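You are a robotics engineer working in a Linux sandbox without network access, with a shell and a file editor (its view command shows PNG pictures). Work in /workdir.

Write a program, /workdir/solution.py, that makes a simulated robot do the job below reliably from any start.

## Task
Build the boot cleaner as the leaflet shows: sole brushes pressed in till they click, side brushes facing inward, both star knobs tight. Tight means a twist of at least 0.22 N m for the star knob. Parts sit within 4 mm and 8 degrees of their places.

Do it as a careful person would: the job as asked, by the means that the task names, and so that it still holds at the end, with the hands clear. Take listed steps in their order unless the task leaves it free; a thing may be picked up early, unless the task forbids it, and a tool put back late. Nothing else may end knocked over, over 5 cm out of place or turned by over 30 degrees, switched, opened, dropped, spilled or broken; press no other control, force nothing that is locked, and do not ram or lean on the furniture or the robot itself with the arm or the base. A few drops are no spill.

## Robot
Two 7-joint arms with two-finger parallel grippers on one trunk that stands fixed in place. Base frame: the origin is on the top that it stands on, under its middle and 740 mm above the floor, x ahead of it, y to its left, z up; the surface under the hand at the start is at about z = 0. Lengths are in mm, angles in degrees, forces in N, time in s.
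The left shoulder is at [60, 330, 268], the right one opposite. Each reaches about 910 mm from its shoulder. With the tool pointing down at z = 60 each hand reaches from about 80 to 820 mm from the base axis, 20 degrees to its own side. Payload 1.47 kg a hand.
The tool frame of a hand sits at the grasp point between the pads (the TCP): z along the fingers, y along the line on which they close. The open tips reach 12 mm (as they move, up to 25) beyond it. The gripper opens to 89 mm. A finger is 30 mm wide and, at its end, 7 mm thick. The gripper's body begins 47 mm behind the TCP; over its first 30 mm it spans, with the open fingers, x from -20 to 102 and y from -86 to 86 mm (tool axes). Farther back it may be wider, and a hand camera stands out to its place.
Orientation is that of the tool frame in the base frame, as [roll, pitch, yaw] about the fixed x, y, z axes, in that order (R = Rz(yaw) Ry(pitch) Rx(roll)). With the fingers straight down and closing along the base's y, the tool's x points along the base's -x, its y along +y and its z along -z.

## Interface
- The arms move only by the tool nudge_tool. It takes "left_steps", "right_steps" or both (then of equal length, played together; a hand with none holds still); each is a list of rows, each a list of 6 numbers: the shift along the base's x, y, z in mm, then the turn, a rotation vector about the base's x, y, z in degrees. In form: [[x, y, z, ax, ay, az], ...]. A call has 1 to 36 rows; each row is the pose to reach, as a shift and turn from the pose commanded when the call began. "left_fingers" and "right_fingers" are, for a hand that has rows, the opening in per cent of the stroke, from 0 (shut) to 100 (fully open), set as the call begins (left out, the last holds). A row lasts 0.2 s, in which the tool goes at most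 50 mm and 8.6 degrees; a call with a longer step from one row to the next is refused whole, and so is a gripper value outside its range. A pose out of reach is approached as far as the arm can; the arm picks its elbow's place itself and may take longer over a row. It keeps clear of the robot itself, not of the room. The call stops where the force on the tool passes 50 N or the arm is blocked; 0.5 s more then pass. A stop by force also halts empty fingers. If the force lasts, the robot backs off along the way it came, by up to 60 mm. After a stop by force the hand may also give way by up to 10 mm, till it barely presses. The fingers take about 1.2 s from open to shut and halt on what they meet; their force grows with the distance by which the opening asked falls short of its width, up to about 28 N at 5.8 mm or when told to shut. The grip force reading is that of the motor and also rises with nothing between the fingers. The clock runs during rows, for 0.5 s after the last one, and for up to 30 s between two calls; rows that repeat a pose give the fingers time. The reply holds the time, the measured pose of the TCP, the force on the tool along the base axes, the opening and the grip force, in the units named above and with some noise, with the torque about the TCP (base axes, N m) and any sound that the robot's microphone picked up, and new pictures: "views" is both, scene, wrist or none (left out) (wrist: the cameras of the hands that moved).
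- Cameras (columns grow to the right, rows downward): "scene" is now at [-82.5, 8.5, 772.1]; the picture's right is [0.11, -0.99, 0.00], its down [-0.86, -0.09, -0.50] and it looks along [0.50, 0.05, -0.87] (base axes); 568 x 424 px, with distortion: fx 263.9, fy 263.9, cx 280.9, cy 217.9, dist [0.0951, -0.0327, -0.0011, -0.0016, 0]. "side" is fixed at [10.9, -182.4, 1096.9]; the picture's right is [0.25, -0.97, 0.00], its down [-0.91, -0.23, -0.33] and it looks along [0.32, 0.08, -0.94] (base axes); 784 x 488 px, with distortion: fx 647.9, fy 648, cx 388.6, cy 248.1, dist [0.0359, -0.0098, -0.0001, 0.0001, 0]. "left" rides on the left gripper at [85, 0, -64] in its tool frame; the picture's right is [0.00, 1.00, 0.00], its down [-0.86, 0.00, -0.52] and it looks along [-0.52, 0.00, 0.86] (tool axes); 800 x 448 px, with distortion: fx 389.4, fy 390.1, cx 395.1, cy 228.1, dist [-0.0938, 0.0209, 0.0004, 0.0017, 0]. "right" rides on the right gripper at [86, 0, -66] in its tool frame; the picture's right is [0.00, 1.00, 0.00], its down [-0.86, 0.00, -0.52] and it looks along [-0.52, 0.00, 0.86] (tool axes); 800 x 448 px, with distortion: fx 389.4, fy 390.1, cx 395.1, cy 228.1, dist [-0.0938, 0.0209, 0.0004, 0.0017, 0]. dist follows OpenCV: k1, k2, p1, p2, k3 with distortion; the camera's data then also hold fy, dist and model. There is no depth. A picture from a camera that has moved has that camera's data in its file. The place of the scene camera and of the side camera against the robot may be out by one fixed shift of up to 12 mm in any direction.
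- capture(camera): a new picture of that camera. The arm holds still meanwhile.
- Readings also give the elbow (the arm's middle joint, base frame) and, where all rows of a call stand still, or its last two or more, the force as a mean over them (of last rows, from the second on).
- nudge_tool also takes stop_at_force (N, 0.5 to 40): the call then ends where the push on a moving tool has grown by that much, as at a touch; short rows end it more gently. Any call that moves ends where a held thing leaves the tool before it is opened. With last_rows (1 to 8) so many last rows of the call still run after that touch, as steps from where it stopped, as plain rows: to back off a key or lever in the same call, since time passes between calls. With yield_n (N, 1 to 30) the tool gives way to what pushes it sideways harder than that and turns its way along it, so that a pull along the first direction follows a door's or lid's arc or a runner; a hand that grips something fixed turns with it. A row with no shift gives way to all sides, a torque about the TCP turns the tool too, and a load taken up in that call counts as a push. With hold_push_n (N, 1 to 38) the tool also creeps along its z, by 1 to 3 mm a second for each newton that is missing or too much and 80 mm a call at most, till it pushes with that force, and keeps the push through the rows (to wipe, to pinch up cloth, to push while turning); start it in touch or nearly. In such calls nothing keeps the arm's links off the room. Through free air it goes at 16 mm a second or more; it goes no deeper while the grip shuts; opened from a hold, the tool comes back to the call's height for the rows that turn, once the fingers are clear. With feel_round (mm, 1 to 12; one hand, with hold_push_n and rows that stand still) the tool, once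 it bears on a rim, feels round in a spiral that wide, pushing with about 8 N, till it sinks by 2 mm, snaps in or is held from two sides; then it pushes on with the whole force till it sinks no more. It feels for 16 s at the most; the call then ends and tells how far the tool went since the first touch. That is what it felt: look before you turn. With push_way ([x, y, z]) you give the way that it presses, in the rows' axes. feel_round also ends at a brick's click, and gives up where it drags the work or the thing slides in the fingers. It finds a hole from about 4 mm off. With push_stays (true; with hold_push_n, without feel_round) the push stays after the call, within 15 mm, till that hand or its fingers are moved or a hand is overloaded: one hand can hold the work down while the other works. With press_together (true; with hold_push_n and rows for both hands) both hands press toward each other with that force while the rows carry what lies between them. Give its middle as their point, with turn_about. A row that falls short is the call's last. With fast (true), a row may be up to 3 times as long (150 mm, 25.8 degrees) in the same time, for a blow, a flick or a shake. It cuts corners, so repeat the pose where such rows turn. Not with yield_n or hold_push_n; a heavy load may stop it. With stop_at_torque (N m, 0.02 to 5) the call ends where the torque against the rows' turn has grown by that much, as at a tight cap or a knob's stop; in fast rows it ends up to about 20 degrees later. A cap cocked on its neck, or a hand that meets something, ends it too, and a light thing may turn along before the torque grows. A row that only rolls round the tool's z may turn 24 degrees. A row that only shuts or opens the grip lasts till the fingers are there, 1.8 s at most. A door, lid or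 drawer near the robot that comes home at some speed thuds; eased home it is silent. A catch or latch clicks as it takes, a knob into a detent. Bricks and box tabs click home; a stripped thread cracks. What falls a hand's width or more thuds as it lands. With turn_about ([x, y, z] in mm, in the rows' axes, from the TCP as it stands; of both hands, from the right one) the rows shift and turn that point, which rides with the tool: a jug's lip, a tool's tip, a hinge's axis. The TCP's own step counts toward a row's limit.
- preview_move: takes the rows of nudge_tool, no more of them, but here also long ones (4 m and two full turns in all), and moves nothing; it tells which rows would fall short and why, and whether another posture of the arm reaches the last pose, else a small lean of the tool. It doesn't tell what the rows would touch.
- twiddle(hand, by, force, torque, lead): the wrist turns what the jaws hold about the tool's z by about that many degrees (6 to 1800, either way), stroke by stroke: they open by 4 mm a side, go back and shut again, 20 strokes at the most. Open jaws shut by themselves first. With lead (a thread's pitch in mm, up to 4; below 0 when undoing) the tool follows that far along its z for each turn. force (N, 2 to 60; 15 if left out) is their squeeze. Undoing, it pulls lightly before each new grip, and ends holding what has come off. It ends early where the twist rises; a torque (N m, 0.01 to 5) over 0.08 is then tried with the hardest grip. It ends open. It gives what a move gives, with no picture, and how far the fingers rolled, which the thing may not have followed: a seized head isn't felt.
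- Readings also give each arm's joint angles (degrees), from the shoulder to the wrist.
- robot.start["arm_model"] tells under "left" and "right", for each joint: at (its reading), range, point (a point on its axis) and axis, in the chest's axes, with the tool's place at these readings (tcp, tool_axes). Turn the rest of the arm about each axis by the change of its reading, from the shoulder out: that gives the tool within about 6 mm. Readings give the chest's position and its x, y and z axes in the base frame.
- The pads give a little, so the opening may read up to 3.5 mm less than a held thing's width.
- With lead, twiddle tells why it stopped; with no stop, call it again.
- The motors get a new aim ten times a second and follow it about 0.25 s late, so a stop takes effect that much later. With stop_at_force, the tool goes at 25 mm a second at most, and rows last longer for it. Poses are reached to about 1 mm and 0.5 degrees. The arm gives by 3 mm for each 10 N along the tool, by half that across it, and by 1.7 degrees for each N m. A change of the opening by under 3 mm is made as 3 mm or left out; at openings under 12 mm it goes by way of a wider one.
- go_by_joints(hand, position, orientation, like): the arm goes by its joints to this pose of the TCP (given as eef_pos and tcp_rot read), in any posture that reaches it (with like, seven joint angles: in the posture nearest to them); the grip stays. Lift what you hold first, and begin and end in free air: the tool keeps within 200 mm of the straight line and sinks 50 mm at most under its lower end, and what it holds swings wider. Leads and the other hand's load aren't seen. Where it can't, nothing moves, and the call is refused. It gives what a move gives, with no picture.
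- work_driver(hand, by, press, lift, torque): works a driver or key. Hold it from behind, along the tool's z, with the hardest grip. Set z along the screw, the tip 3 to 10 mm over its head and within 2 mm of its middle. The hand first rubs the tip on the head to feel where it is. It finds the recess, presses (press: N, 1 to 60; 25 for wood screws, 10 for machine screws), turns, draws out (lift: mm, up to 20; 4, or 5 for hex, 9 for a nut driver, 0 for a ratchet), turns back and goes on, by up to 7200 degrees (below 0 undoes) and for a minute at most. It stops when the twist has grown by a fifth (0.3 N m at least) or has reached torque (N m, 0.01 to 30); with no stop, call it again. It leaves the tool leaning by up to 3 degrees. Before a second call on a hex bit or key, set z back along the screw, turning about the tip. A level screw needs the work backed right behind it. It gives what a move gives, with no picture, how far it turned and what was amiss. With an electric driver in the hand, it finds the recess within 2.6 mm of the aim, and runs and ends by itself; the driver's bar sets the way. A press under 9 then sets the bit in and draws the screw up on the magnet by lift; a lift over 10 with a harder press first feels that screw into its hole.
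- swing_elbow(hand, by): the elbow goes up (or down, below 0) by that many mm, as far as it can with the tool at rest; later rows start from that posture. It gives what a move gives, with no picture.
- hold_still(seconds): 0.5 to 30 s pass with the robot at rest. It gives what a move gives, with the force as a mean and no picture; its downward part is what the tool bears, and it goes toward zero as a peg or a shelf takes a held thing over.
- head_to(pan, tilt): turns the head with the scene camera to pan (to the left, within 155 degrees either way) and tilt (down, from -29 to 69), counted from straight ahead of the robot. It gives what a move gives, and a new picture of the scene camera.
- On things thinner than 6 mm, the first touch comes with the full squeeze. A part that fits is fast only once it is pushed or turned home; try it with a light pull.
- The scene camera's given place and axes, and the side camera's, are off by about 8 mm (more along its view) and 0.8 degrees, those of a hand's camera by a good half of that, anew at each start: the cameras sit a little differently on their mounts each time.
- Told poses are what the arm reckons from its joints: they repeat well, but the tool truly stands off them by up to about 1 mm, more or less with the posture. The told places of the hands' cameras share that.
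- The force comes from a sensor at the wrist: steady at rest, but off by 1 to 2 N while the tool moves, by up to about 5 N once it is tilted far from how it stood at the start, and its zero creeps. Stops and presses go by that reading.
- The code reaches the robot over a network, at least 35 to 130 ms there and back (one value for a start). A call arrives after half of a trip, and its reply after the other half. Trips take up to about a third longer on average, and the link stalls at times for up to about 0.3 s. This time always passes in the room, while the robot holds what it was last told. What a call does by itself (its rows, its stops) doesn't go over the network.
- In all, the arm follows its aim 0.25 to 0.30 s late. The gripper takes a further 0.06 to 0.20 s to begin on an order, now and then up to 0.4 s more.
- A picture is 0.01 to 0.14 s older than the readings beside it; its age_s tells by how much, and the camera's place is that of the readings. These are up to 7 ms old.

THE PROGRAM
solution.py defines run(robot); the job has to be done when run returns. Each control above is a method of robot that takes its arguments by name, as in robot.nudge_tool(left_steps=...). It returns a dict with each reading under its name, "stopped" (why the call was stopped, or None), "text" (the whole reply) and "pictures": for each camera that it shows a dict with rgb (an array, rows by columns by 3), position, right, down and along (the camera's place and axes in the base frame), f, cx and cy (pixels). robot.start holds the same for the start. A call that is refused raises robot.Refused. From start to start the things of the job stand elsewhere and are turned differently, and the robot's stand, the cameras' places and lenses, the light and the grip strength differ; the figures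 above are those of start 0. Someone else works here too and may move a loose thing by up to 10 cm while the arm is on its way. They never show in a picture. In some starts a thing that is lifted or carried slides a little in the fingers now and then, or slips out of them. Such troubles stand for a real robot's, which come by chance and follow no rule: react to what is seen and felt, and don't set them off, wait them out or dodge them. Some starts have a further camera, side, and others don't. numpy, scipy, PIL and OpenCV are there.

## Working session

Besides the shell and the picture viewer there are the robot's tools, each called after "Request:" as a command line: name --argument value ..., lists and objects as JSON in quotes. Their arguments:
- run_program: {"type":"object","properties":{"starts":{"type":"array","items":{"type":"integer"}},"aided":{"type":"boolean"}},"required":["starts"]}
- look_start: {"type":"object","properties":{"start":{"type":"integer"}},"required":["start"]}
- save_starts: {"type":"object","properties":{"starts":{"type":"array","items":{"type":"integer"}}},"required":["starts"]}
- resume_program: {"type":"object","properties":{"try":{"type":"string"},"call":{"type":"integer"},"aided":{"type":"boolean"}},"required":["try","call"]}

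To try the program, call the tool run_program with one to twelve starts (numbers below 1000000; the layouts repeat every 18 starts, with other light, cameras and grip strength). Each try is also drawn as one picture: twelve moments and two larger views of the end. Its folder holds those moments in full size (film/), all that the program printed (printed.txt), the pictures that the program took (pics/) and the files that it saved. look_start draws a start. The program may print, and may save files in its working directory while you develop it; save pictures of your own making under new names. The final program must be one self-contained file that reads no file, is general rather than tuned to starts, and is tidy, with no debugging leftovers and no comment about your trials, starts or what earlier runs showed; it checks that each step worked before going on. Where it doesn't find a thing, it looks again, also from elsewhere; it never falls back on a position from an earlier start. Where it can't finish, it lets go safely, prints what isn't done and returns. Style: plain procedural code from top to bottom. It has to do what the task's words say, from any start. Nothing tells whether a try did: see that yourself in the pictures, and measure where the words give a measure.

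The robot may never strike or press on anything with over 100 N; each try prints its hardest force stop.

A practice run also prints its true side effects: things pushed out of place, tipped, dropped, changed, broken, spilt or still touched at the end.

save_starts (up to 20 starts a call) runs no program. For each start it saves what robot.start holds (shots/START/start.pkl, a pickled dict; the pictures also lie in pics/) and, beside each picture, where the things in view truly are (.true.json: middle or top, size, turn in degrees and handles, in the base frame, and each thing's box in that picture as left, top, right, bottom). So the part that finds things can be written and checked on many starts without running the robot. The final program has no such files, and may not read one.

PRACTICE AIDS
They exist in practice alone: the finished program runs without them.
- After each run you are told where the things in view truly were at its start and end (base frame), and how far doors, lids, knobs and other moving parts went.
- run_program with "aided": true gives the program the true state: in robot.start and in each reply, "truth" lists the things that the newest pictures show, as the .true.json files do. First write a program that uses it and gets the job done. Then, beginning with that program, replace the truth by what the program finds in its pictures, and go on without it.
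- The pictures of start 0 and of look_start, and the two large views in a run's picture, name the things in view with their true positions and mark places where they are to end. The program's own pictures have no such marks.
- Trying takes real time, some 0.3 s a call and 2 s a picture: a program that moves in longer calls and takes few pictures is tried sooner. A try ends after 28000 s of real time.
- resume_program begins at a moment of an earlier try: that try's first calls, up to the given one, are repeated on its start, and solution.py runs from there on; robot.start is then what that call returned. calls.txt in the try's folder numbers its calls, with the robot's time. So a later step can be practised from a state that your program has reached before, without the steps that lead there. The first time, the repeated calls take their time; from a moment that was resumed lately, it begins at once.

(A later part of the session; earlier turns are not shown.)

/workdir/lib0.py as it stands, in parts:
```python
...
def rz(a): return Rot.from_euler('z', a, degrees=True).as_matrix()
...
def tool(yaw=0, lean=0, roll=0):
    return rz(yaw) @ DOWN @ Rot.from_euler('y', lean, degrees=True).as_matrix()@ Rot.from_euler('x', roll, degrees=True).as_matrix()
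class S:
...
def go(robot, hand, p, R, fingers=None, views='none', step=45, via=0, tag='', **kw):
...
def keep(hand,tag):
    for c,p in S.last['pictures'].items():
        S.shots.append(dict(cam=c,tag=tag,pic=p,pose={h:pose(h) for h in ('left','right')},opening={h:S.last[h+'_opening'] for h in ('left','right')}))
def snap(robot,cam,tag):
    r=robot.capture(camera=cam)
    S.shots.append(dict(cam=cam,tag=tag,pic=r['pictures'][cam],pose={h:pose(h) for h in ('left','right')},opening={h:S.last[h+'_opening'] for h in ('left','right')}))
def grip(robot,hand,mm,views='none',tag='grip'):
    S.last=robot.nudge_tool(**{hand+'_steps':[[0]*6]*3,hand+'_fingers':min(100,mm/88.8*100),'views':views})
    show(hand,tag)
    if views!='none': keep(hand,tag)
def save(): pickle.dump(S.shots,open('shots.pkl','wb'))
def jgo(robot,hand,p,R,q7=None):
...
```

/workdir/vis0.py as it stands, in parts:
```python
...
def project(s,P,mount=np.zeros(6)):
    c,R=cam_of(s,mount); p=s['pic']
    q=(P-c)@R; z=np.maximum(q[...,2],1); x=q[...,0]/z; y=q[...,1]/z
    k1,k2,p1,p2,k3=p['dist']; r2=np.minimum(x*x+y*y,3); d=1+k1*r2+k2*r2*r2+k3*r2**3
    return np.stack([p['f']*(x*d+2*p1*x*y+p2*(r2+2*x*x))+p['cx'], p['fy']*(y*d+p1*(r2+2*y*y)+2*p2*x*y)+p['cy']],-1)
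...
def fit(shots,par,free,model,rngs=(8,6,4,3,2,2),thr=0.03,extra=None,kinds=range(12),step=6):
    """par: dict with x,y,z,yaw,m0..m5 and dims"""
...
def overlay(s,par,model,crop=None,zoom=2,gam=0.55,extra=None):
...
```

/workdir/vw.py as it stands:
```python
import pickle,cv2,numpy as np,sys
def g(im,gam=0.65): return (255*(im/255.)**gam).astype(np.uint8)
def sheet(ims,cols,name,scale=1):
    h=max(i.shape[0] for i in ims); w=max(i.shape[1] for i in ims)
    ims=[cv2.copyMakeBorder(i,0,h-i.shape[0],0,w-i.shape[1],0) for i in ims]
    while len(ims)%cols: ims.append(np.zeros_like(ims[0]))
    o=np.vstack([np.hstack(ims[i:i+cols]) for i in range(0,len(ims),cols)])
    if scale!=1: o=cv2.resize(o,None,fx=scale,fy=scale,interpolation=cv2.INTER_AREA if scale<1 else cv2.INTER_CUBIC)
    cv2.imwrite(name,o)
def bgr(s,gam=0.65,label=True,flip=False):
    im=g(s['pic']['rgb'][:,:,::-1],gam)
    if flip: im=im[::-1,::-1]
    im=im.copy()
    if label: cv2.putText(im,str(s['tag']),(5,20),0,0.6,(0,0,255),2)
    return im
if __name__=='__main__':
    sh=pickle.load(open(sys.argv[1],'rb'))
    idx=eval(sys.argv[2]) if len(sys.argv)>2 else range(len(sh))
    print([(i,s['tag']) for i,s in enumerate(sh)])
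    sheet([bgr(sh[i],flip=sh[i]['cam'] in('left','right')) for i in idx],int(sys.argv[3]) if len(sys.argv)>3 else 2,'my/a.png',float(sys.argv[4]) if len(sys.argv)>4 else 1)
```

```bash
cd /workdir; python3 - <<'EOF'
from vis0 import *
import fitfoot as F
sh=pickle.load(open('runs/004_start0/shots.pkl','rb'))
print([(i,s['tag']) for i,s in enumerate(sh)])
sh0=F.sh
par=dict(x=379.3,y=58.95,z=0,yaw=-4,t=10,xf=-98,xb=85,w=135,rl=60,a0=22,a1=34,b0=78,b1=92,c0=124,c1=130,sl=60,h=20,hs=20,he=20,p0=-97,p1=-91,p2=-83,p3=-77,q0=78,q1=91,q2=97,hp=40,e0=71,e1=77,el=75,m0=-1,m1=1.5,m2=-15,m3=0.2,m4=0.3,m5=-0.28)
par,_=fit(sh[:8]+sh0[::2],par,['x','y','yaw','z']+F.M,F.model,rngs=(6,4,3,2),kinds=range(4))
par,_=fit(sh[:8]+sh0,par,[k for k in par if k!='z'],F.model,rngs=(2,2,2),kinds=[0,1,2,3,8,9,10,11])
pickle.dump(par,open('my/footpar.pkl','wb'))
sheet([bgr(sh[i],flip=True)[60:400,150:650] for i in (8,9,11,12,13,14,16,17,18,25,26,28)],3,'my/a.png')
sheet([bgr(sh[i],flip=True)[:,200:600] for i in (29,30,31,33)],4,'my/b.png')
EOF
```

```text
[(0, 'foot'), (1, 'foot'), (2, 'foot'), (3, 'foot'), (4, 'foot'), (5, 'foot'), (6, 'foot'), (7, 'foot'), (8, 'sole'), (9, 'sole'), (10, 'sole'), (11, 'sole'), (12, 'knob'), (13, 'knob'), (14, 'knob'), (15, 'knob'), (16, 'side'), (17, 'side'), (18, 'side'), (19, 'side'), (20, 'side'), (21, 'bar'), (22, 'bar'), (23, 'bar'), (24, 'bar'), (25, 'cover'), (26, 'cover'), (27, 'cover'), (28, 'cover'), (29, 'gripside'), (30, 'grip88'), (31, 'grip46'), (32, 'grip30'), (33, 'grip6')]
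n 6856 median 0.52 {'x': 378.87, 'y': 58.86, 'yaw': -4.24, 'z': -0.97, 'm0': -0.49, 'm1': 0.97, 'm2': -13.85, 'm3': 0.09, 'm4': 0.28, 'm5': -0.06}
n 10805 median 0.43 {'x': 379.02, 'y': 58.86, 'yaw': -4.39, 't': 10.28, 'xf': -97.55, 'xb': 84.42, 'w': 134.43, 'rl': 59.53, 'a0': 21.96, 'a1': 33.8, 'b0': 77.78, 'b1': 91.36, 'c0': 123.87, 'c1': 130.46, 'sl': 59.35, 'h': 20.19, 'hs': 19.68, 'he': 19.85, 'p0': -96.85, 'p1': -91.02, 'p2': -83.43, 'p3': -77.55, 'q0': 78.16, 'q1': 90.74, 'q2': 97.0, 'hp': 41.07, 'e0': 70.82, 'e1': 76.58, 'el': 74.25, 'm0': -0.57, 'm1': 1.36, 'm2': -13.35, 'm3': 0.16, 'm4': 0.29, 'm5': 0.04}
```

View /workdir/my/a.png

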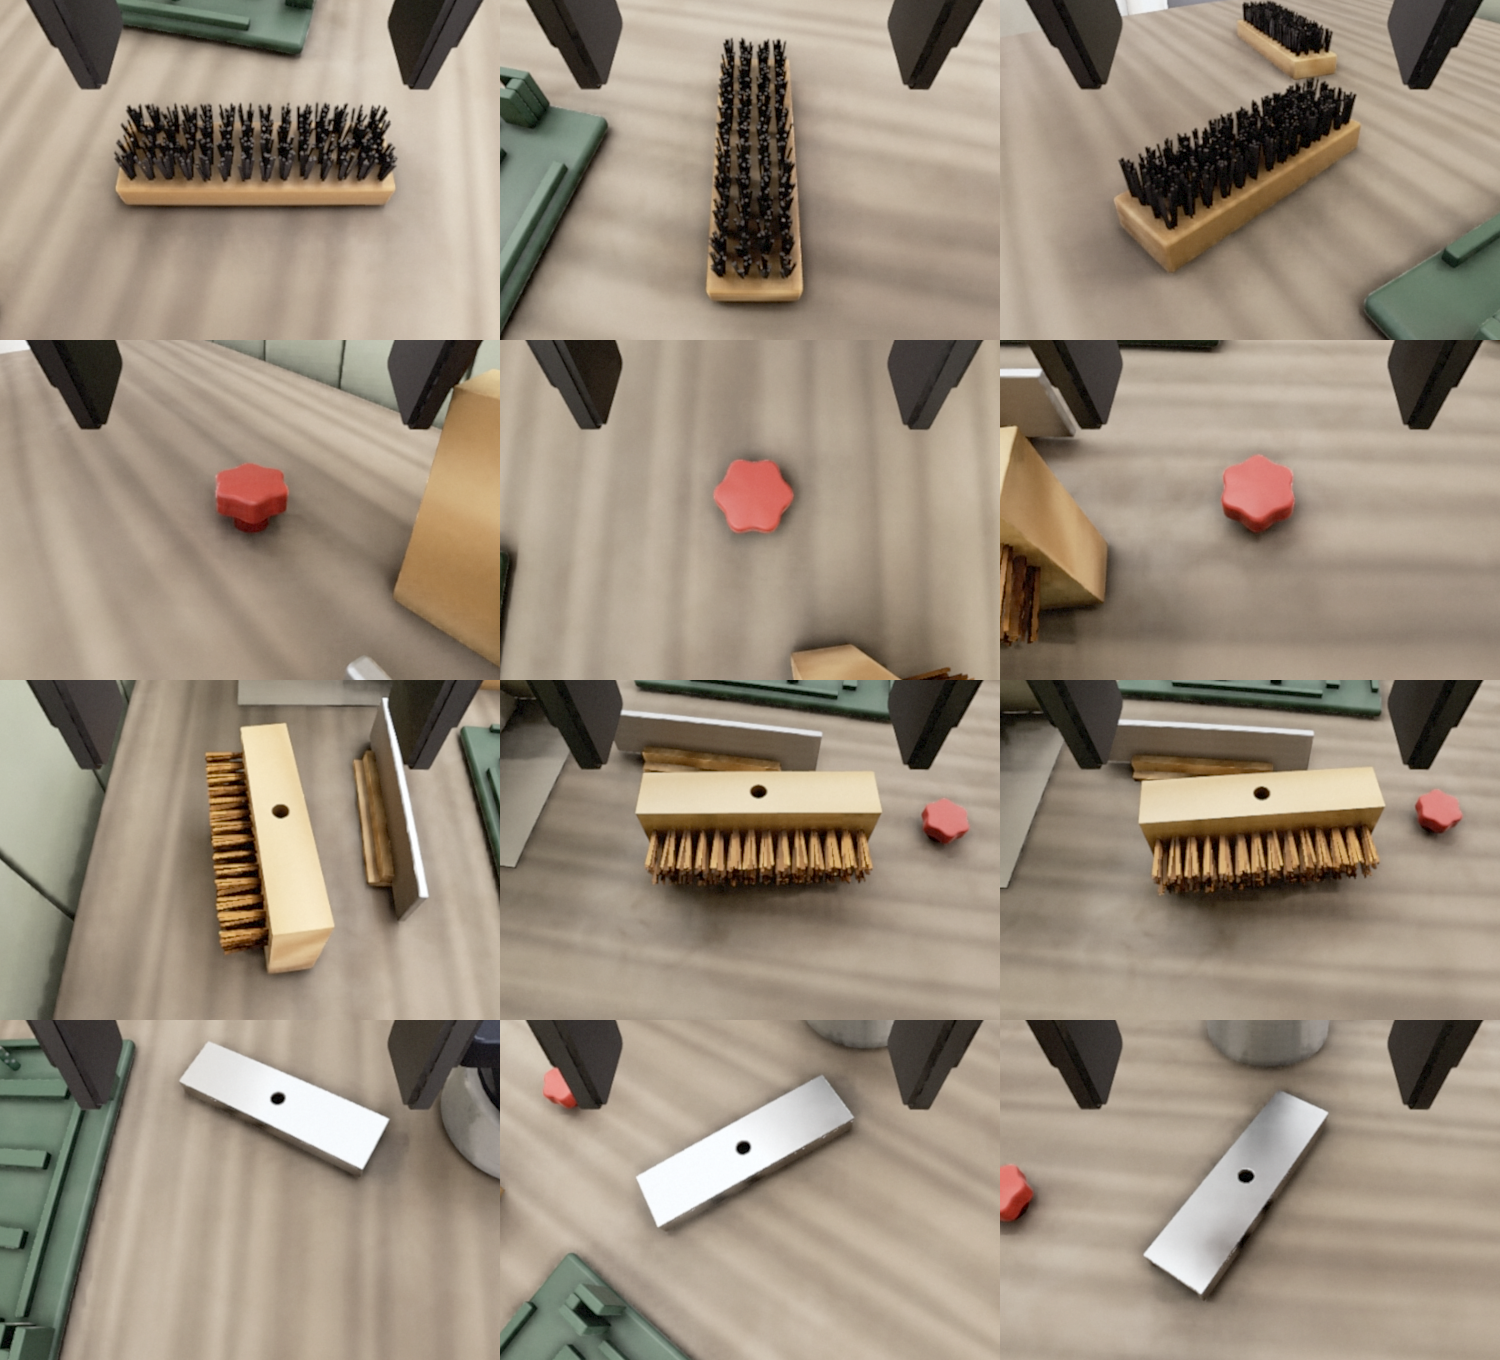

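View /workdir/my/b.png

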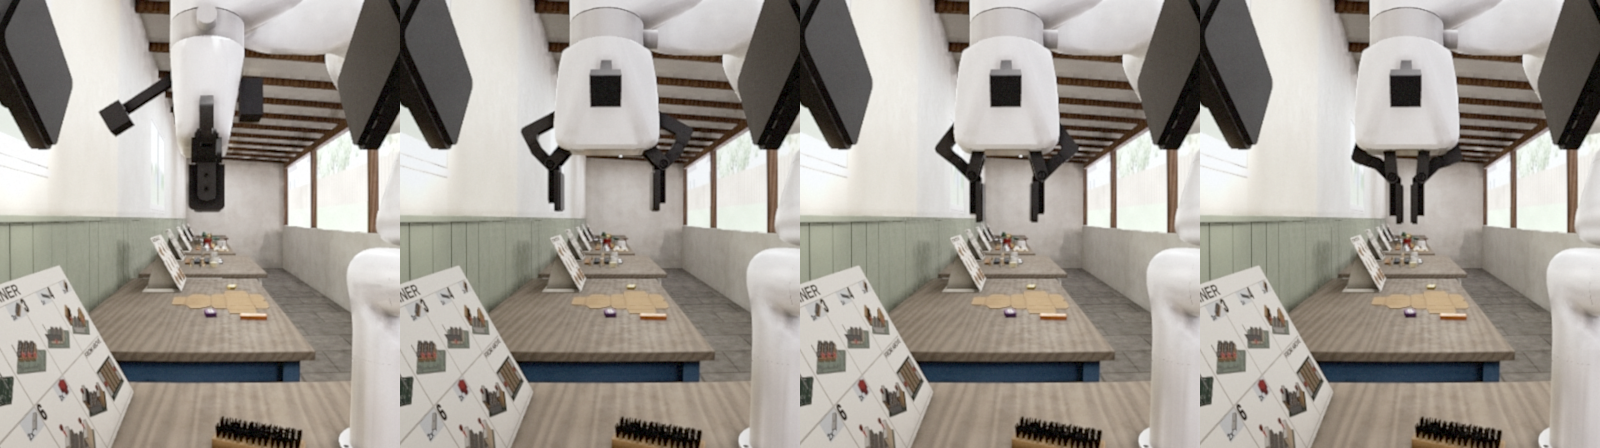

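```bash
cd /workdir; cat > m2.py <<'EOF'
from vis0 import *
import fitfoot as F
sh=pickle.load(open('runs/004_start0/shots.pkl','rb'))
fp=pickle.load(open('my/footpar.pkl','rb')); mt=np.array([fp[k] for k in F.M])
ims=[]
for i in (29,30,31,32):
    s=sh[i]; res=0.5
    xs=np.arange(110,-110,-res); zs=np.arange(170,-35,-res)
    Z,X=np.meshgrid(zs,xs,indexing='ij')
    P=np.stack([330+X,0*X-150,380+Z],-1)
    uv=project(s,P,mt).astype(np.float32)
    im=g(cv2.remap(s['pic']['rgb'][:,:,::-1],uv[...,0],uv[...,1],cv2.INTER_CUBIC)).copy()
    for x in range(-100,101,20):
        c=int((110-x)/res); cv2.line(im,(c,0),(c,999),(255,200,0),1); cv2.putText(im,str(x),(c-10,12),0,0.35,(0,0,255),1)
    for z in range(-20,171,20):
        c=int((170-z)/res); cv2.line(im,(0,c),(999,c),(255,200,0),1); cv2.putText(im,str(z),(0,c),0,0.35,(0,0,255),1)
    ims.append(im)
sheet(ims,4,'my/b.png')
base={k:fp[k] for k in F.M}; base['z']=-0.97
out=[]
m=lambda p:[(-p['a'],p['a'],-p['l'],p['l'],0,p['h'])]
p,_=fit(sh[8:12],dict(base,x=307,y=291,yaw=-80,a=21,l=70,h=18),['x','y','yaw','a','l','h'],m,rngs=(6,4,3,2),step=3); out+=[overlay(sh[i],p,m) for i in (8,11)]
m=lambda p:[(-p['a'],p['a'],-p['l'],p['l'],0,p['h'])]
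p,_=fit(sh[16:21],dict(base,x=637,y=72.4,yaw=7,a=15,l=70,h=85),['x','y','yaw','a','l','h'],m,rngs=(6,4,3,2),step=3)
m2=lambda p:m(p)+[(15,41,-65,65,25,68)]
out+=[overlay(sh[i],p,m2) for i in (16,17)]
m=lambda p:[(-p['a'],p['a'],-p['l'],p['l'],0,p['h'])]
p,_=fit(sh[25:29],dict(base,x=157,y=-6,yaw=61,a=19,l=70,h=15),['x','y','yaw','a','l','h'],m,rngs=(6,4,3,2),step=3,kinds=range(4)); out+=[overlay(sh[i],p,m) for i in (25,)]
m=lambda p:[(-p['l'],p['l'],-p['a'],p['a'],6,p['h'])]
p,_=fit(sh[21:25],dict(base,x=546,y=21,yaw=-92,a=3,l=90,h=51),['x','y','yaw','a','l','h'],m,rngs=(6,4,3,2),step=3); m2=lambda p:m(p)+[(-60,60,-20,20,0,6),(-60,60,-10,10,6,18)]; out+=[overlay(sh[i],p,m2) for i in (21,)]
sheet(out,3,'my/a.png')
EOF
python3 m2.py
```

```text
n 669 median 0.48 {'x': 306.94, 'y': 290.07, 'yaw': -79.86, 'a': 19.71, 'l': 69.04, 'h': 16.28}
n 1068 median 0.38 {'x': 636.2, 'y': 72.72, 'yaw': 7.08, 'a': 15.22, 'l': 69.7, 'h': 84.17}
n 470 median 0.14 {'x': 155.69, 'y': -7.4, 'yaw': 60.96, 'a': 19.28, 'l': 69.91, 'h': 16.1}
n 855 median 0.37 {'x': 544.91, 'y': 21.82, 'yaw': -92.61, 'a': 2.85, 'l': 89.19, 'h': 49.44}
```

View /workdir/my/a.png

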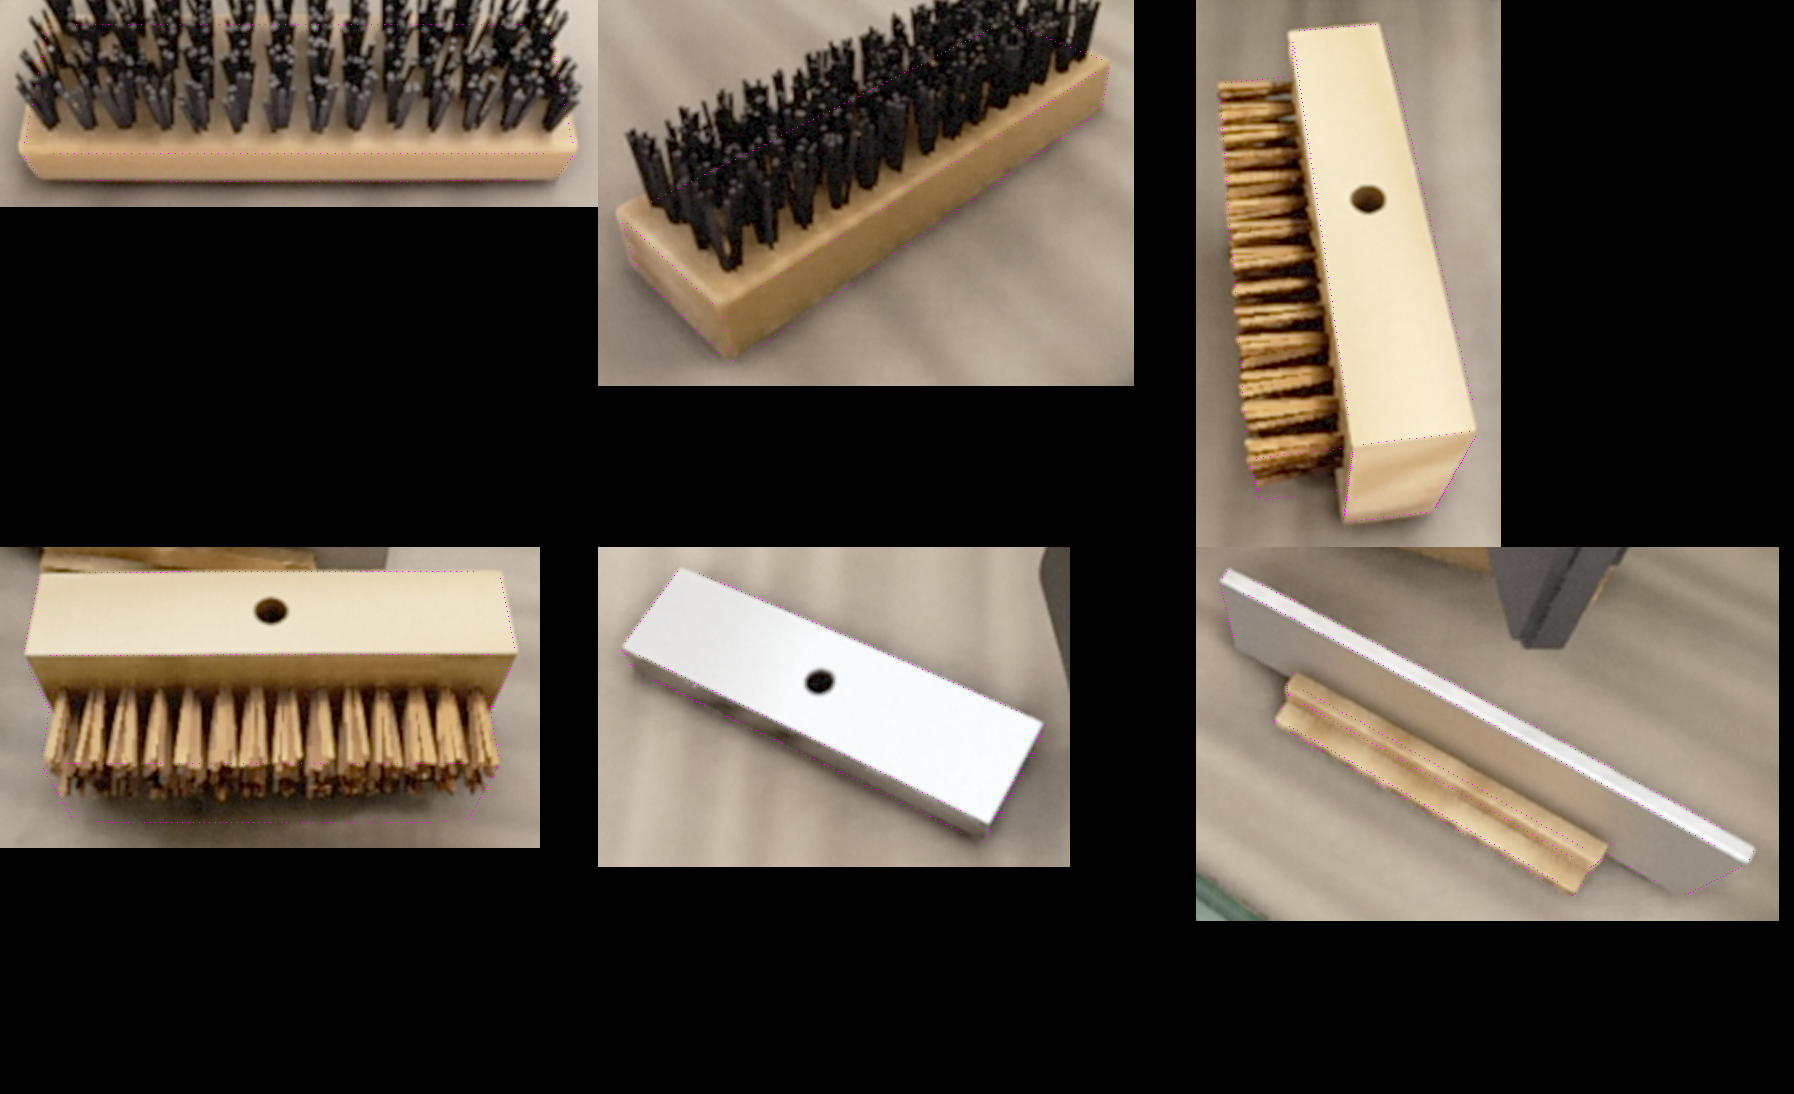

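View /workdir/my/b.png

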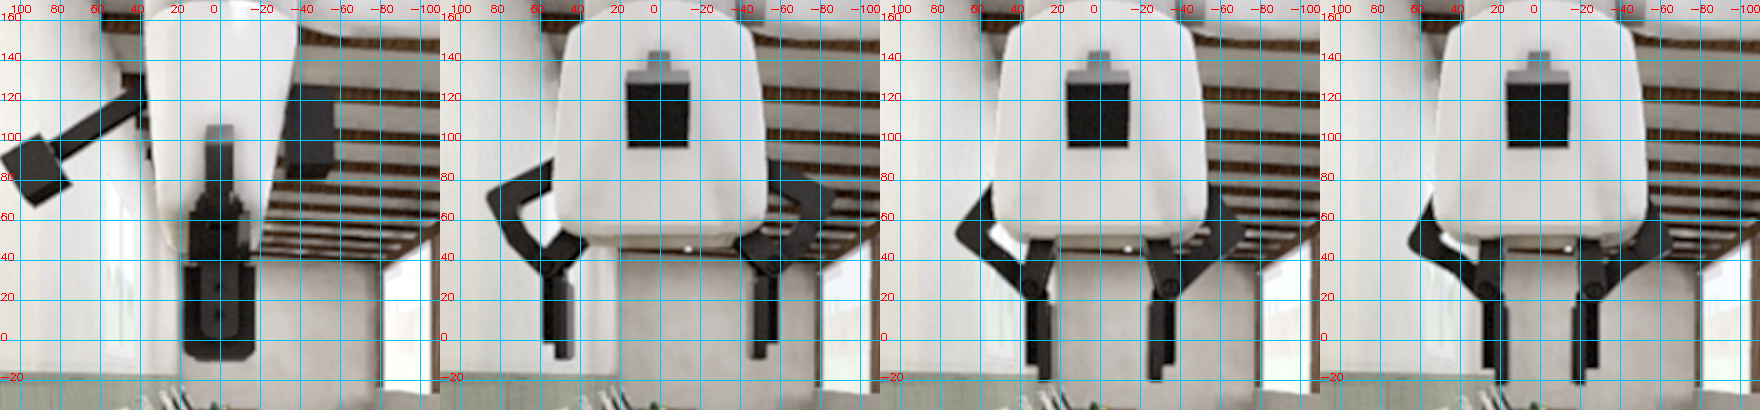

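```bash
cd /workdir; cat >> lib0.py <<'EOF'
FOOT=np.array([379.0,58.9,0]); FY=-4.3
def F(x,y,z): return FOOT+rz(FY)@[x,y,z]
def ext(o): return np.sqrt(55**2-(35.465-(88.8-o)/2)**2)-30.04
def line(hand,tag=''):
    r=S.last; p=rz(-FY)@(np.array(r[hand+'_eef_pos'])-FOOT)
    extra=[l[:150] for l in r['text'].split('\n') if not l.startswith(('left','right','chest','head','clock','stops so far'))]
    print(tag,p,'F',r[hand+'_wrist_force'],'T',r[hand+'_ft_torque'],'o',r[hand+'_opening'],r[hand+'_finger_force'],extra or '')
def rel(robot,hand,d,n=1,tag='',fingers=None,**kw):
    d=np.array(d,float)
    rows=[[float(x) for x in (*(d*(i+1)/n),0,0,0)] for i in range(n)]
    a={hand+'_steps':rows}
    if fingers is not None: a[hand+'_fingers']=fingers
    S.last=robot.nudge_tool(**a,**kw); S.cmd[hand]=None
    line(hand,tag)
    if kw.get('views'): keep(hand,tag)
def pick(robot,hand,c,yaw,tipz,w,off=0,h=190,pre=24):
    R=tool(yaw); p=np.array([*c,0.])+R[:,0]*off; z=tipz+ext(w)
    jgo(robot,hand,p+[0,0,h],R)
    go(robot,hand,p+[0,0,z+50],R,fingers=(w+pre)/0.888,views='wrist',tag='pre')
    go(robot,hand,p+[0,0,z],R,step=5,stop_at_force=8)
    S.last=robot.nudge_tool(**{hand+'_steps':[[0]*6]*2,hand+'_fingers':0,'views':'wrist'}); keep(hand,'grasp'); line(hand,'grasp')
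    go(robot,hand,p+[0,0,h],R,views='wrist',tag='lift'); line(hand,'lift')
EOF
cat lib0.py > solution.py; cat >> solution.py <<'EOF'
def run(robot):
    S.last=robot.start; S.quiet=True
    jgo(robot,'right',[250,-520,330],tool(-130))
    pick(robot,'left',[307,290.5],190,11,42,32)
    R=tool(180+FY); e=ext(42)
    jgo(robot,'left',F(32,0,190),R)
    go(robot,'left',F(32,0,11+e+24),R,views='wrist',tag='over'); line('left','over')
    go(robot,'left',F(32,0,11+e+8),R,step=1,stop_at_force=3,views='wrist',tag='touch'); line('left','touch')
    for i in range(14):
        rel(robot,'left',[0,0,-1],tag='step')
        if S.last['left_wrist_force'][2]>30: break
    snap(robot,'left','in')
    grip(robot,'left',48,views='wrist')
    rel(robot,'left',[0,0,60],2,tag='up')
    grip(robot,'left',0)
    go(robot,'left',F(0,0,85),R,views='wrist',tag='press')
    go(robot,'left',F(0,0,50),R,step=1,stop_at_force=3,views='wrist',tag='touch'); line('left','touch')
    for i in range(14):
        rel(robot,'left',[0,0,-1],tag='step')
        if S.last['left_wrist_force'][2]>35: break
    go(robot,'left',F(0,0,190),R,views='wrist',tag='done')
    save()
EOF
```

```text
(no output)
```

Request:
run_program --starts '[0]'

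```text
start 0: the program ran to its end; ended at 54 s after 44 calls; force stops 0; side effects: none; picture: runs/005_start0/film.png
truly, at the start (base frame, mm): boot cleaner foot middle [373.0, 59.0, 55.0], turned -94.0 degrees; side brush middle [650.0, 74.0, 43.0], turned 7.0 degrees; rain cover middle [318.0, -249.0, 8.0], turned -86.0 degrees; side brush middle [339.0, -177.0, 43.0], turned -90.0 degrees; rain cover middle [157.0, -6.0, 8.0], turned 61.0 degrees; mud bar middle [546.0, 21.0, 29.0], turned -92.0 degrees; sole brush middle [307.0, 291.0, 19.0], turned -80.0 degrees; sole brush middle [450.0, 451.0, 19.0], turned -13.0 degrees; sole brush middle [250.0, -342.0, 19.0], turned 70.0 degrees; star knob middle [595.0, 213.0, 12.0], turned 60.0 degrees; star knob middle [180.0, -148.0, 12.0], turned -79.0 degrees; boot cleaner leaflet middle [574.0, -327.0, 133.0], turned -90.0 degrees; slotted rest middle [546.0, 21.0, 9.0], turned -92.0 degrees
truly, at the end (base frame, mm): boot cleaner foot middle [373.0, 59.0, 55.0], turned -94.0 degrees; side brush middle [650.0, 74.0, 43.0], turned 7.0 degrees; rain cover middle [318.0, -249.0, 8.0], turned -86.0 degrees; side brush middle [339.0, -177.0, 43.0], turned -90.0 degrees; rain cover middle [157.0, -6.0, 8.0], turned 61.0 degrees; mud bar middle [546.0, 21.0, 29.0], turned -92.0 degrees; sole brush middle [379.0, 59.0, 31.0], turned -95.0 degrees; sole brush middle [450.0, 451.0, 19.0], turned -13.0 degrees; sole brush middle [250.0, -342.0, 19.0], turned 70.0 degrees; star knob middle [595.0, 213.0, 12.0], turned 60.0 degrees; star knob middle [180.0, -148.0, 12.0], turned -79.0 degrees; slotted rest middle [546.0, 21.0, 9.0], turned -92.0 degrees; boot cleaner leaflet middle [574.0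, -327.0, 133.0], turned -90.0 degrees
.8, 6.8] T [0.07, 0.19, -0.05] o 42.0 27.8 
step [32.3  0.2 47.8] F [-2.0, 1.9, 7.0] T [0.07, 0.19, -0.05] o 42.0 28.1 
step [32.4  0.2 47.7] F [-2.6, 2.5, 9.2] T [0.09, 0.28, -0.07] o 42.0 27.9 
step [32.4  0.1 47.2] F [-3.4, 2.8, 10.7] T [0.14, 0.26, -0.07] o 42.0 27.7 
step [32.4  0.  47.2] F [-4.7, 3.6, 13.6] T [0.19, 0.28, -0.1] o 42.0 27.8 
step [32.5  0.  47.2] F [-6.2, 4.7, 16.5] T [0.27, 0.2, -0.12] o 42.0 27.5 
step [32.4  0.  47.1] F [-5.5, 5.7, 17.9] T [0.28, 0.16, -0.07] o 42.0 27.4 
step [32.4  0.  47. ] F [-6.5, 6.1, 20.0] T [0.2, 0.12, -0.12] o 42.0 27.9 
step [32.4 -0.1 46.9] F [-7.4, 7.0, 22.0] T [0.21, 0.14, -0.06] o 42.0 27.5 
step [32.9 -0.  46.2] F [-7.2, 6.8, 22.6] T [0.24, 0.11, -0.06] o 42.0 27.3 
step [33.2 -0.  45. ] F [-7.4, 6.8, 22.6] T [0.23, 0.07, -0.06] o 42.0 27.8 
step [33.4  0.  44.3] F [-7.1, 6.7, 22.7] T [0.23, 0.09, -0.06] o 42.0 27.5 
l grip [412.0, 56.7, 44.5] [179.9, 0.0, -4.4] q [35, 13, 2, 133, 0, 32, 34] F [-0.3, -0.2, 0.1] T [0.03, -0.04, 0.0] o 48.5 0.1 
up [32.2 -0.2 94.4] F [0.0, -0.5, -0.2] T [0.09, 0.0, 0.0] o 48.5 0.0 
l grip [411.1, 56.4, 93.9] [179.9, 0.0, -4.4] q [35, 7, 2, 132, 0, 40, 33] F [0.1, -0.3, -0.1] T [0.04, 0.0, -0.01] o 0.0 22.0 
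touch [ 0.   0.  76.1] F [-0.2, -0.1, 0.5] T [0.06, 0.0, 0.01] o 0.0 21.9 ["stopped in row 11 (left hand): the force on the tool changed by as much as was asked; the commanded pose now lies on the row's line, as far along as t"]
step [ 0.1 -0.1 76.1] F [-0.6, 0.2, 2.4] T [0.07, 0.03, 0.0] o 0.0 22.3 
step [ 0.2 -0.2 76. ] F [-1.7, 1.0, 4.8] T [0.08, 0.03, 0.0] o 0.0 22.0 
step [ 0.3  0.  76. ] F [-2.0, 0.4, 6.6] T [0.06, 0.11, 0.0] o 0.0 22.0 
step [ 0.5 -0.3 76. ] F [-3.3, 1.9, 9.4] T [0.12, 0.11, 0.0] o 0.0 22.2 
step [ 0.3 -0.2 75.9] F [-2.4, 1.7, 10.6] T [0.09, 0.11, 0.0] o 0.0 21.4 
step [ 0.5 -0.3 75.9] F [-4.4, 1.9, 13.1] T [0.14, 0.16, 0.01] o 0.0 21.5 
step [ 0.4 -0.5 75.8] F [-3.8, 2.3, 14.6] T [0.19, 0.18, 0.01] o 0.0 21.8 
step [ 0.7 -0.9 75.8] F [-4.0, 2.7, 16.2] T [0.19, 0.24, 0.01] o 0.0 22.0 
step [ 0.1  0.1 74.7] F [-6.6, 6.0, 19.4] T [0.23, 0.16, -0.01] o 0.0 21.3 ['heard: snap']
step [ 0.1  0.  74.7] F [-8.2, 6.6, 21.4] T [0.2, 0.18, 0.0] o 0.0 22.0 
step [ 0.1  0.  74.7] F [-9.1, 7.1, 23.7] T [0.25, 0.19, 0.0] o 0.0 22.0 
step [ 0.1  0.  74.6] F [-10.0, 8.1, 25.9] T [0.23, 0.22, 0.01] o 0.0 21.9 
step [ 0.1  0.  74.6] F [-10.7, 8.7, 28.2] T [0.27, 0.26, -0.01] o 0.0 21.7 
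step [ 0.1  0.  74.6] F [-11.7, 9.6, 30.6] T [0.27, 0.27, 0.0] o 0.0 22.4
```

```bash
cd /workdir; cut -c1-170 runs/005_start0/printed.txt | head -11; python3 vw.py runs/005_start0/shots.pkl "[0,2,3,5,6,9]" 2 0.8
```

```text
r jgo like [-45.   0.   0. 100.   0.  80. -95.] [250.4, -520.1, 330.1] [179.8, -0.1, 49.7] q [-42, -41, -1, 135, -1, 86, -93] F [0.1, 0.1, -0.2] T [-0.02, 0.02, 0.0] o 88
l jgo like [  7.   0.   0. 100.   0.  80.  17.] [338.4, 296.1, 190.3] [-179.9, 0.2, 9.9] q [-37, -47, 39, 153, 29, 69, -9] F [0.0, 0.0, 0.1] T [0.01, 0.0, -0.01] o 88.8 0
grasp [-58.2 233.   34.7] F [0.2, 0.1, 0.1] T [0.01, -0.1, 0.01] o 42.0 27.8 
lift [-57.9 233.4 190. ] F [-0.2, -0.2, -1.2] T [0.03, -0.07, 0.0] o 42.0 27.6 
l jgo like [ 38.   0.   0. 100.   0.  80.  34.] [411.1, 56.5, 190.1] [179.9, 0.0, -4.1] q [36, -2, 1, 126, 0, 56, 33] F [0.0, -0.1, -1.1] T [0.01, -0.04, -0.01] o 42.0 27
over [31.7 -0.1 58.2] F [-0.1, -0.1, -1.1] T [0.01, -0.05, 0.01] o 42.0 26.9 
touch [32.1  0.3 48.1] F [-0.6, 0.5, -0.1] T [0.01, -0.03, -0.02] o 42.0 27.7 ["stopped in row 13 (left hand): the force on the tool changed by as much as was asked; the 
step [32.2  0.3 48. ] F [-0.9, 0.7, 2.1] T [0.04, 0.04, -0.02] o 42.0 27.3 
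step [32.2  0.3 47.9] F [-1.1, 1.1, 4.6] T [0.05, 0.15, -0.03] o 42.0 27.2 
step [32.3  0.2 47.8] F [-2.1, 1.8, 6.8] T [0.07, 0.19, -0.05] o 42.0 27.8 
step [32.3  0.2 47.8] F [-2.0, 1.9, 7.0] T [0.07, 0.19, -0.05] o 42.0 28.1 
[(0, 'pre'), (1, 'grasp'), (2, 'lift'), (3, 'over'), (4, 'touch'), (5, 'in'), (6, 'grip'), (7, 'press'), (8, 'touch'), (9, 'done')]
```

View /workdir/my/a.png

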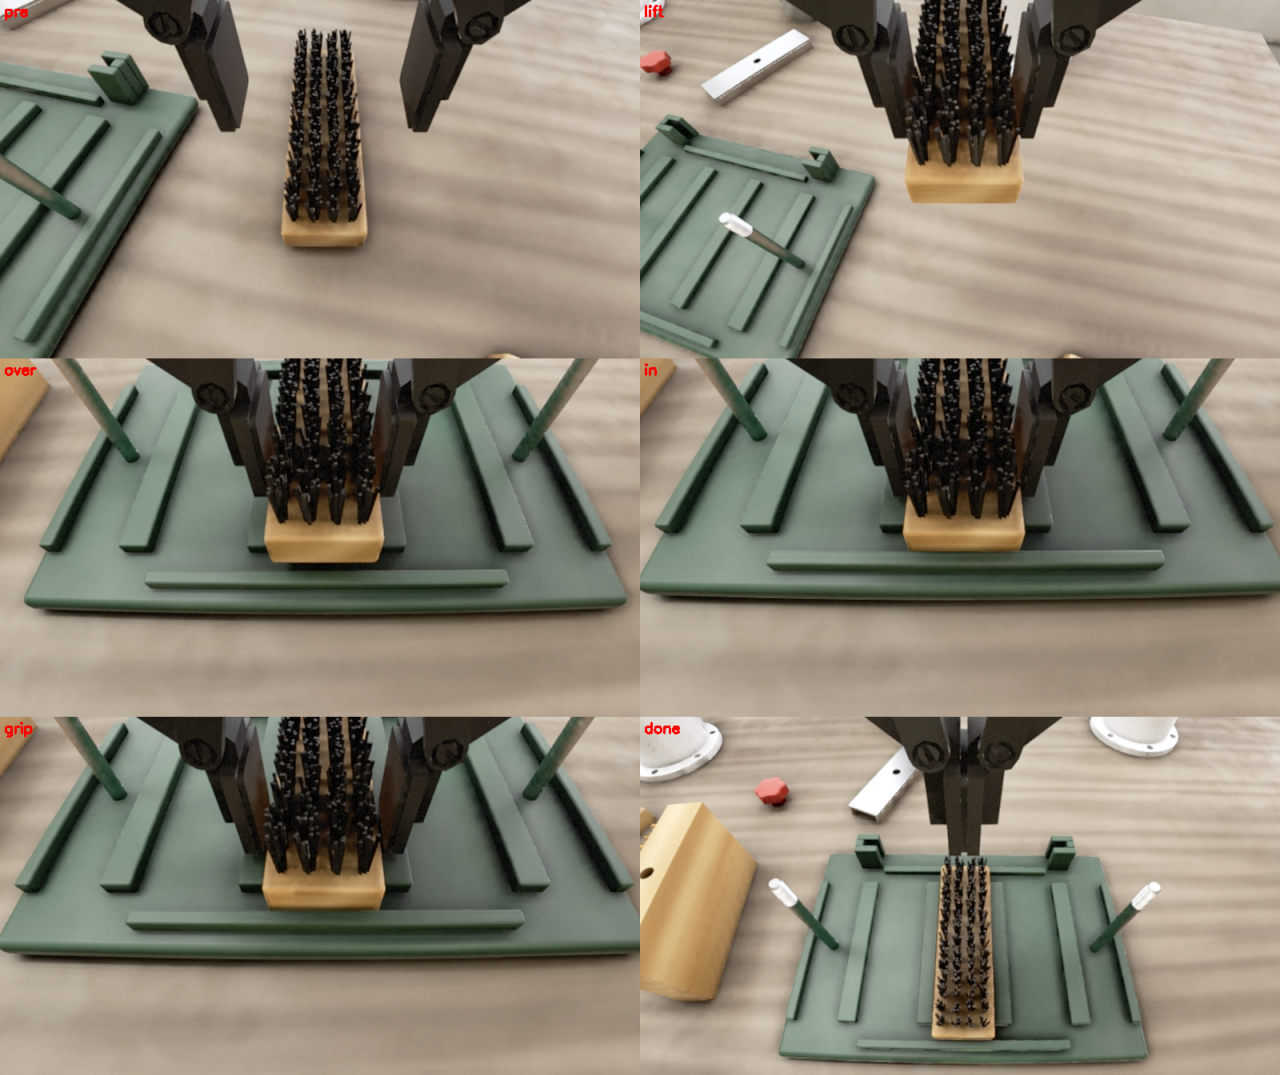

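```bash
cd /workdir; cat lib0.py > solution.py; cat >> solution.py <<'EOF'
PARK={'left':([250,480,330],130),'right':([250,-480,330],-130)}
def park(robot,h): jgo(robot,h,PARK[h][0],tool(PARK[h][1]))
def sole(robot,h,c,yaw,y):
    pick(robot,h,c,yaw,11,42,32)
    R=tool(180+FY); e=ext(42)
    jgo(robot,h,F(32,y,190),R)
    go(robot,h,F(32,y,11+e+60),R)
    go(robot,h,F(32,y,11+e+26),R,step=4,stop_at_force=3,views='wrist',tag='over'); line(h,'over')
    go(robot,h,F(32,y,11+e+8),R,step=1,stop_at_force=3,views='wrist',tag='touch'); line(h,'touch')
    grip(robot,h,47,views='wrist')
    rel(robot,h,[0,0,60],4,tag='up')
    grip(robot,h,0)
    go(robot,h,F(0,y,85),R)
    go(robot,h,F(0,y,50),R,step=1,stop_at_force=3); line(h,'touch')
    rel(robot,h,[0,0,0],8,tag='push',hold_push_n=25)
    go(robot,h,F(0,y,190),R,views='wrist',tag='done')
def run(robot):
    S.last=robot.start; S.quiet=True
    park(robot,'right')
    sole(robot,'left',[307,290.5],190,0)
    sole(robot,'left',[450,451],77,56)
    park(robot,'left')
    sole(robot,'right',[250,-342],160,-56)
    park(robot,'right')
    h='left'
    pick(robot,h,[545.5,21.5],-92.5+180,34,6)
    R=tool(90+FY); e=ext(6)
    jgo(robot,h,F(-87.2,0,190),R)
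    go(robot,h,F(-87.2,0,28+e+50),R,views='wrist',tag='over'); line(h,'over')
    go(robot,h,F(-87.2,0,28+e+35),R,step=1,stop_at_force=3); line(h,'touch')
    go(robot,h,F(-87.2,0,28+e+8),R,step=1.5,stop_at_force=3,views='wrist',tag='touch'); line(h,'touch')
    grip(robot,h,14,views='wrist')
    rel(robot,h,[0,0,120],8,tag='up')
    pick(robot,h,[636.8,72.5],277,72,30,h=240)
    R=tool(180+FY); e=ext(30)
    jgo(robot,h,F(0,108,240),R)
    go(robot,h,F(0,108,72+e+115),R,views='wrist',tag='over'); line(h,'over')
    go(robot,h,F(0,108,72+e+100),R,step=1,stop_at_force=3); line(h,'touch')
    go(robot,h,F(0,108,72+e+30),R,step=3,stop_at_force=3,views='wrist',tag='mid'); line(h,'touch')
    go(robot,h,F(0,108,72+e+8),R,step=1,stop_at_force=3,views='wrist',tag='touch'); line(h,'touch')
    grip(robot,h,50,views='wrist')
    rel(robot,h,[0,0,100],8,tag='up')
    pick(robot,h,[156.3,-6.7],151,3,38)
    R=tool(180+FY); e=ext(38)
    jgo(robot,h,F(0,108,190),R)
    go(robot,h,F(0,108,3+e+105),R,views='wrist',tag='over'); line(h,'over')
    go(robot,h,F(0,108,3+e+80),R,step=1,stop_at_force=3,views='wrist',tag='touch'); line(h,'touch')
    grip(robot,h,56,views='wrist')
    rel(robot,h,[0,0,70],8,tag='up',views='wrist')
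    pick(robot,h,[595,213],180,11,33)
    e=ext(33)
    jgo(robot,h,F(0,108,190),R)
    go(robot,h,F(0,108,11+e+115),R,views='wrist',tag='over'); line(h,'over')
    go(robot,h,F(0,108,11+e+95),R,step=1,stop_at_force=3,views='wrist',tag='touch'); line(h,'touch')
    save()
EOF
```

```text
(no output)
```

Request:
run_program --starts '[0]'

```text
start 0: the program ran to its end; ended at 210 s after 92 calls; force stops 0; side effects: boot knob1 is still touched; picture: runs/006_start0/film.png
truly, at the start (base frame, mm): boot cleaner foot middle [373.0, 59.0, 55.0], turned -94.0 degrees; side brush middle [650.0, 74.0, 43.0], turned 7.0 degrees; rain cover middle [318.0, -249.0, 8.0], turned -86.0 degrees; side brush middle [339.0, -177.0, 43.0], turned -90.0 degrees; rain cover middle [157.0, -6.0, 8.0], turned 61.0 degrees; mud bar middle [546.0, 21.0, 29.0], turned -92.0 degrees; sole brush middle [307.0, 291.0, 19.0], turned -80.0 degrees; sole brush middle [450.0, 451.0, 19.0], turned -13.0 degrees; sole brush middle [250.0, -342.0, 19.0], turned 70.0 degrees; star knob middle [595.0, 213.0, 12.0], turned 60.0 degrees; star knob middle [180.0, -148.0, 12.0], turned -79.0 degrees; boot cleaner leaflet middle [574.0, -327.0, 133.0], turned -90.0 degrees; slotted rest middle [546.0, 21.0, 9.0], turned -92.0 degrees
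truly, at the end (base frame, mm): boot cleaner foot middle [373.0, 60.0, 55.0], turned -94.0 degrees; side brush middle [387.0, 154.0, 55.0], turned -94.0 degrees; rain cover middle [318.0, -249.0, 8.0], turned -86.0 degrees; side brush middle [339.0, -177.0, 43.0], turned -90.0 degrees; rain cover middle [389.0, 166.0, 93.0], turned 86.0 degrees; mud bar middle [292.0, 65.0, 35.0], turned -95.0 degrees; sole brush middle [379.0, 59.0, 31.0], turned -94.0 degrees; sole brush middle [383.0, 115.0, 31.0], turned 86.0 degrees; sole brush middle [375.0, 3.0, 31.0], turned 85.0 degrees; star knob middle [388.0, 167.0, 119.0], turned 56.0 degrees; star knob middle [180.0, -148.0, 12.0], turned -79.0 degrees; slotted rest middle [544.0, 21.0, 9.0], turned -92.0 degrees; boot cleaner leaflet middle [574.0, -327.0, 133.0], turned -90.0 degrees
0.01] o 30.0 28.3 
touch [ -0.3 108.3 196.3] F [-0.3, -0.2, -2.7] T [0.04, -0.04, 0.0] o 30.0 28.3 
touch [ -0.1 108.3 127.1] F [-0.2, -0.2, -2.6] T [0.04, -0.04, 0.0] o 30.0 28.2 
touch [  0.2 108.3 108.6] F [-0.4, -0.1, -2.1] T [0.03, -0.07, 0.0] o 30.0 27.7 ["stopped in row 21 (left hand): the force on the tool changed by as much as was asked; the commanded pose now lies on the row's line, as far along as t"]
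l grip [387.3, 166.9, 108.5] [180.0, 0.1, -4.1] q [21, -8, 5, 148, 1, 40, 21] F [0.1, -0.3, -0.3] T [0.05, 0.01, 0.0] o 50.4 0.1 
up [  0.2 108.2 209. ] F [-0.2, -0.1, -0.6] T [0.03, -0.06, -0.01] o 50.4 0.2 
l jgo like [ 74.   0.   0. 100.   0.  80.  45.] [156.0, -6.6, 189.7] [-179.8, 0.1, -29.1] q [71, -20, 2, 143, 1, 56, 44] F [-0.1, -0.1, -0.5] T [0.02, -0.02, -0.01] o 50.4 0.1 
grasp [-217.3  -81.9   27.5] F [-0.3, -0.3, -0.5] T [0.02, -0.05, -0.01] o 37.9 26.8 
lift [-217.1  -81.8  189.6] F [-0.2, -0.1, -1.3] T [0.01, -0.03, -0.01] o 37.9 27.5 
l jgo like [ 27.   0.   0. 100.   0.  80.  22.] [387.1, 166.8, 190.4] [180.0, 0.0, -4.4] q [22, -17, 3, 141, 1, 56, 21] F [0.0, -0.3, -1.2] T [0.04, -0.01, 0.0] o 37.9 27.4 
over [ -0.6 108.7 131.9] F [0.0, -0.2, -1.0] T [0.02, -0.01, 0.0] o 37.9 27.1 
touch [  0.1 107.9 112.4] F [-0.4, -0.1, -0.2] T [0.02, -0.11, -0.01] o 37.9 27.9 ["stopped in row 23 (left hand): the force on the tool changed by as much as was asked; the commanded pose now lies on the row's line, as far along as t"]
l grip [387.3, 166.5, 112.4] [180.0, -0.1, -4.4] q [22, -9, 4, 147, 1, 41, 21] F [-0.1, -0.2, -0.3] T [0.04, -0.03, 0.0] o 56.4 0.0 
up [  0.1 108.4 182.5] F [-0.2, -0.3, -0.4] T [0.04, -0.05, 0.0] o 56.4 0.1 
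l jgo like [ 12.   0.   0. 100.   0.  80.  12.] [595.7, 213.6, 190.5] [180.0, 0.1, -0.1] q [25, 17, -15, 101, 5, 61, 8] F [-0.2, 0.0, -0.4] T [0.01, -0.05, 0.01] o 56.4 0.0 
grasp [203.5 169.9  35.3] F [-0.1, -0.1, -0.1] T [0.01, -0.03, 0.0] o 35.5 27.9 
lift [203.8 170.  190.9] F [0.0, -0.2, -0.7] T [0.02, -0.01, 0.0] o 35.5 27.8 
l jgo like [ 27.   0.   0. 100.   0.  80.  22.] [387.8, 166.7, 190.0] [-179.8, -0.2, -4.3] q [23, -17, 3, 141, 0, 56, 21] F [-0.1, -0.1, -0.6] T [0.01, -0.02, 0.0] o 35.5 27.6 
over [  0.7 108.3 150.2] F [-0.2, -0.2, -0.7] T [0.03, -0.03, -0.01] o 35.5 28.0 
touch [ -0.1 108.2 142.2] F [-0.5, -0.1, -0.2] T [0.05, 0.08, 0.0] o 35.5 27.7 ["stopped in row 10 (left hand): the force on the tool changed by as much as was asked; the commanded pose now lies on the row's line, as far along as t"]
```

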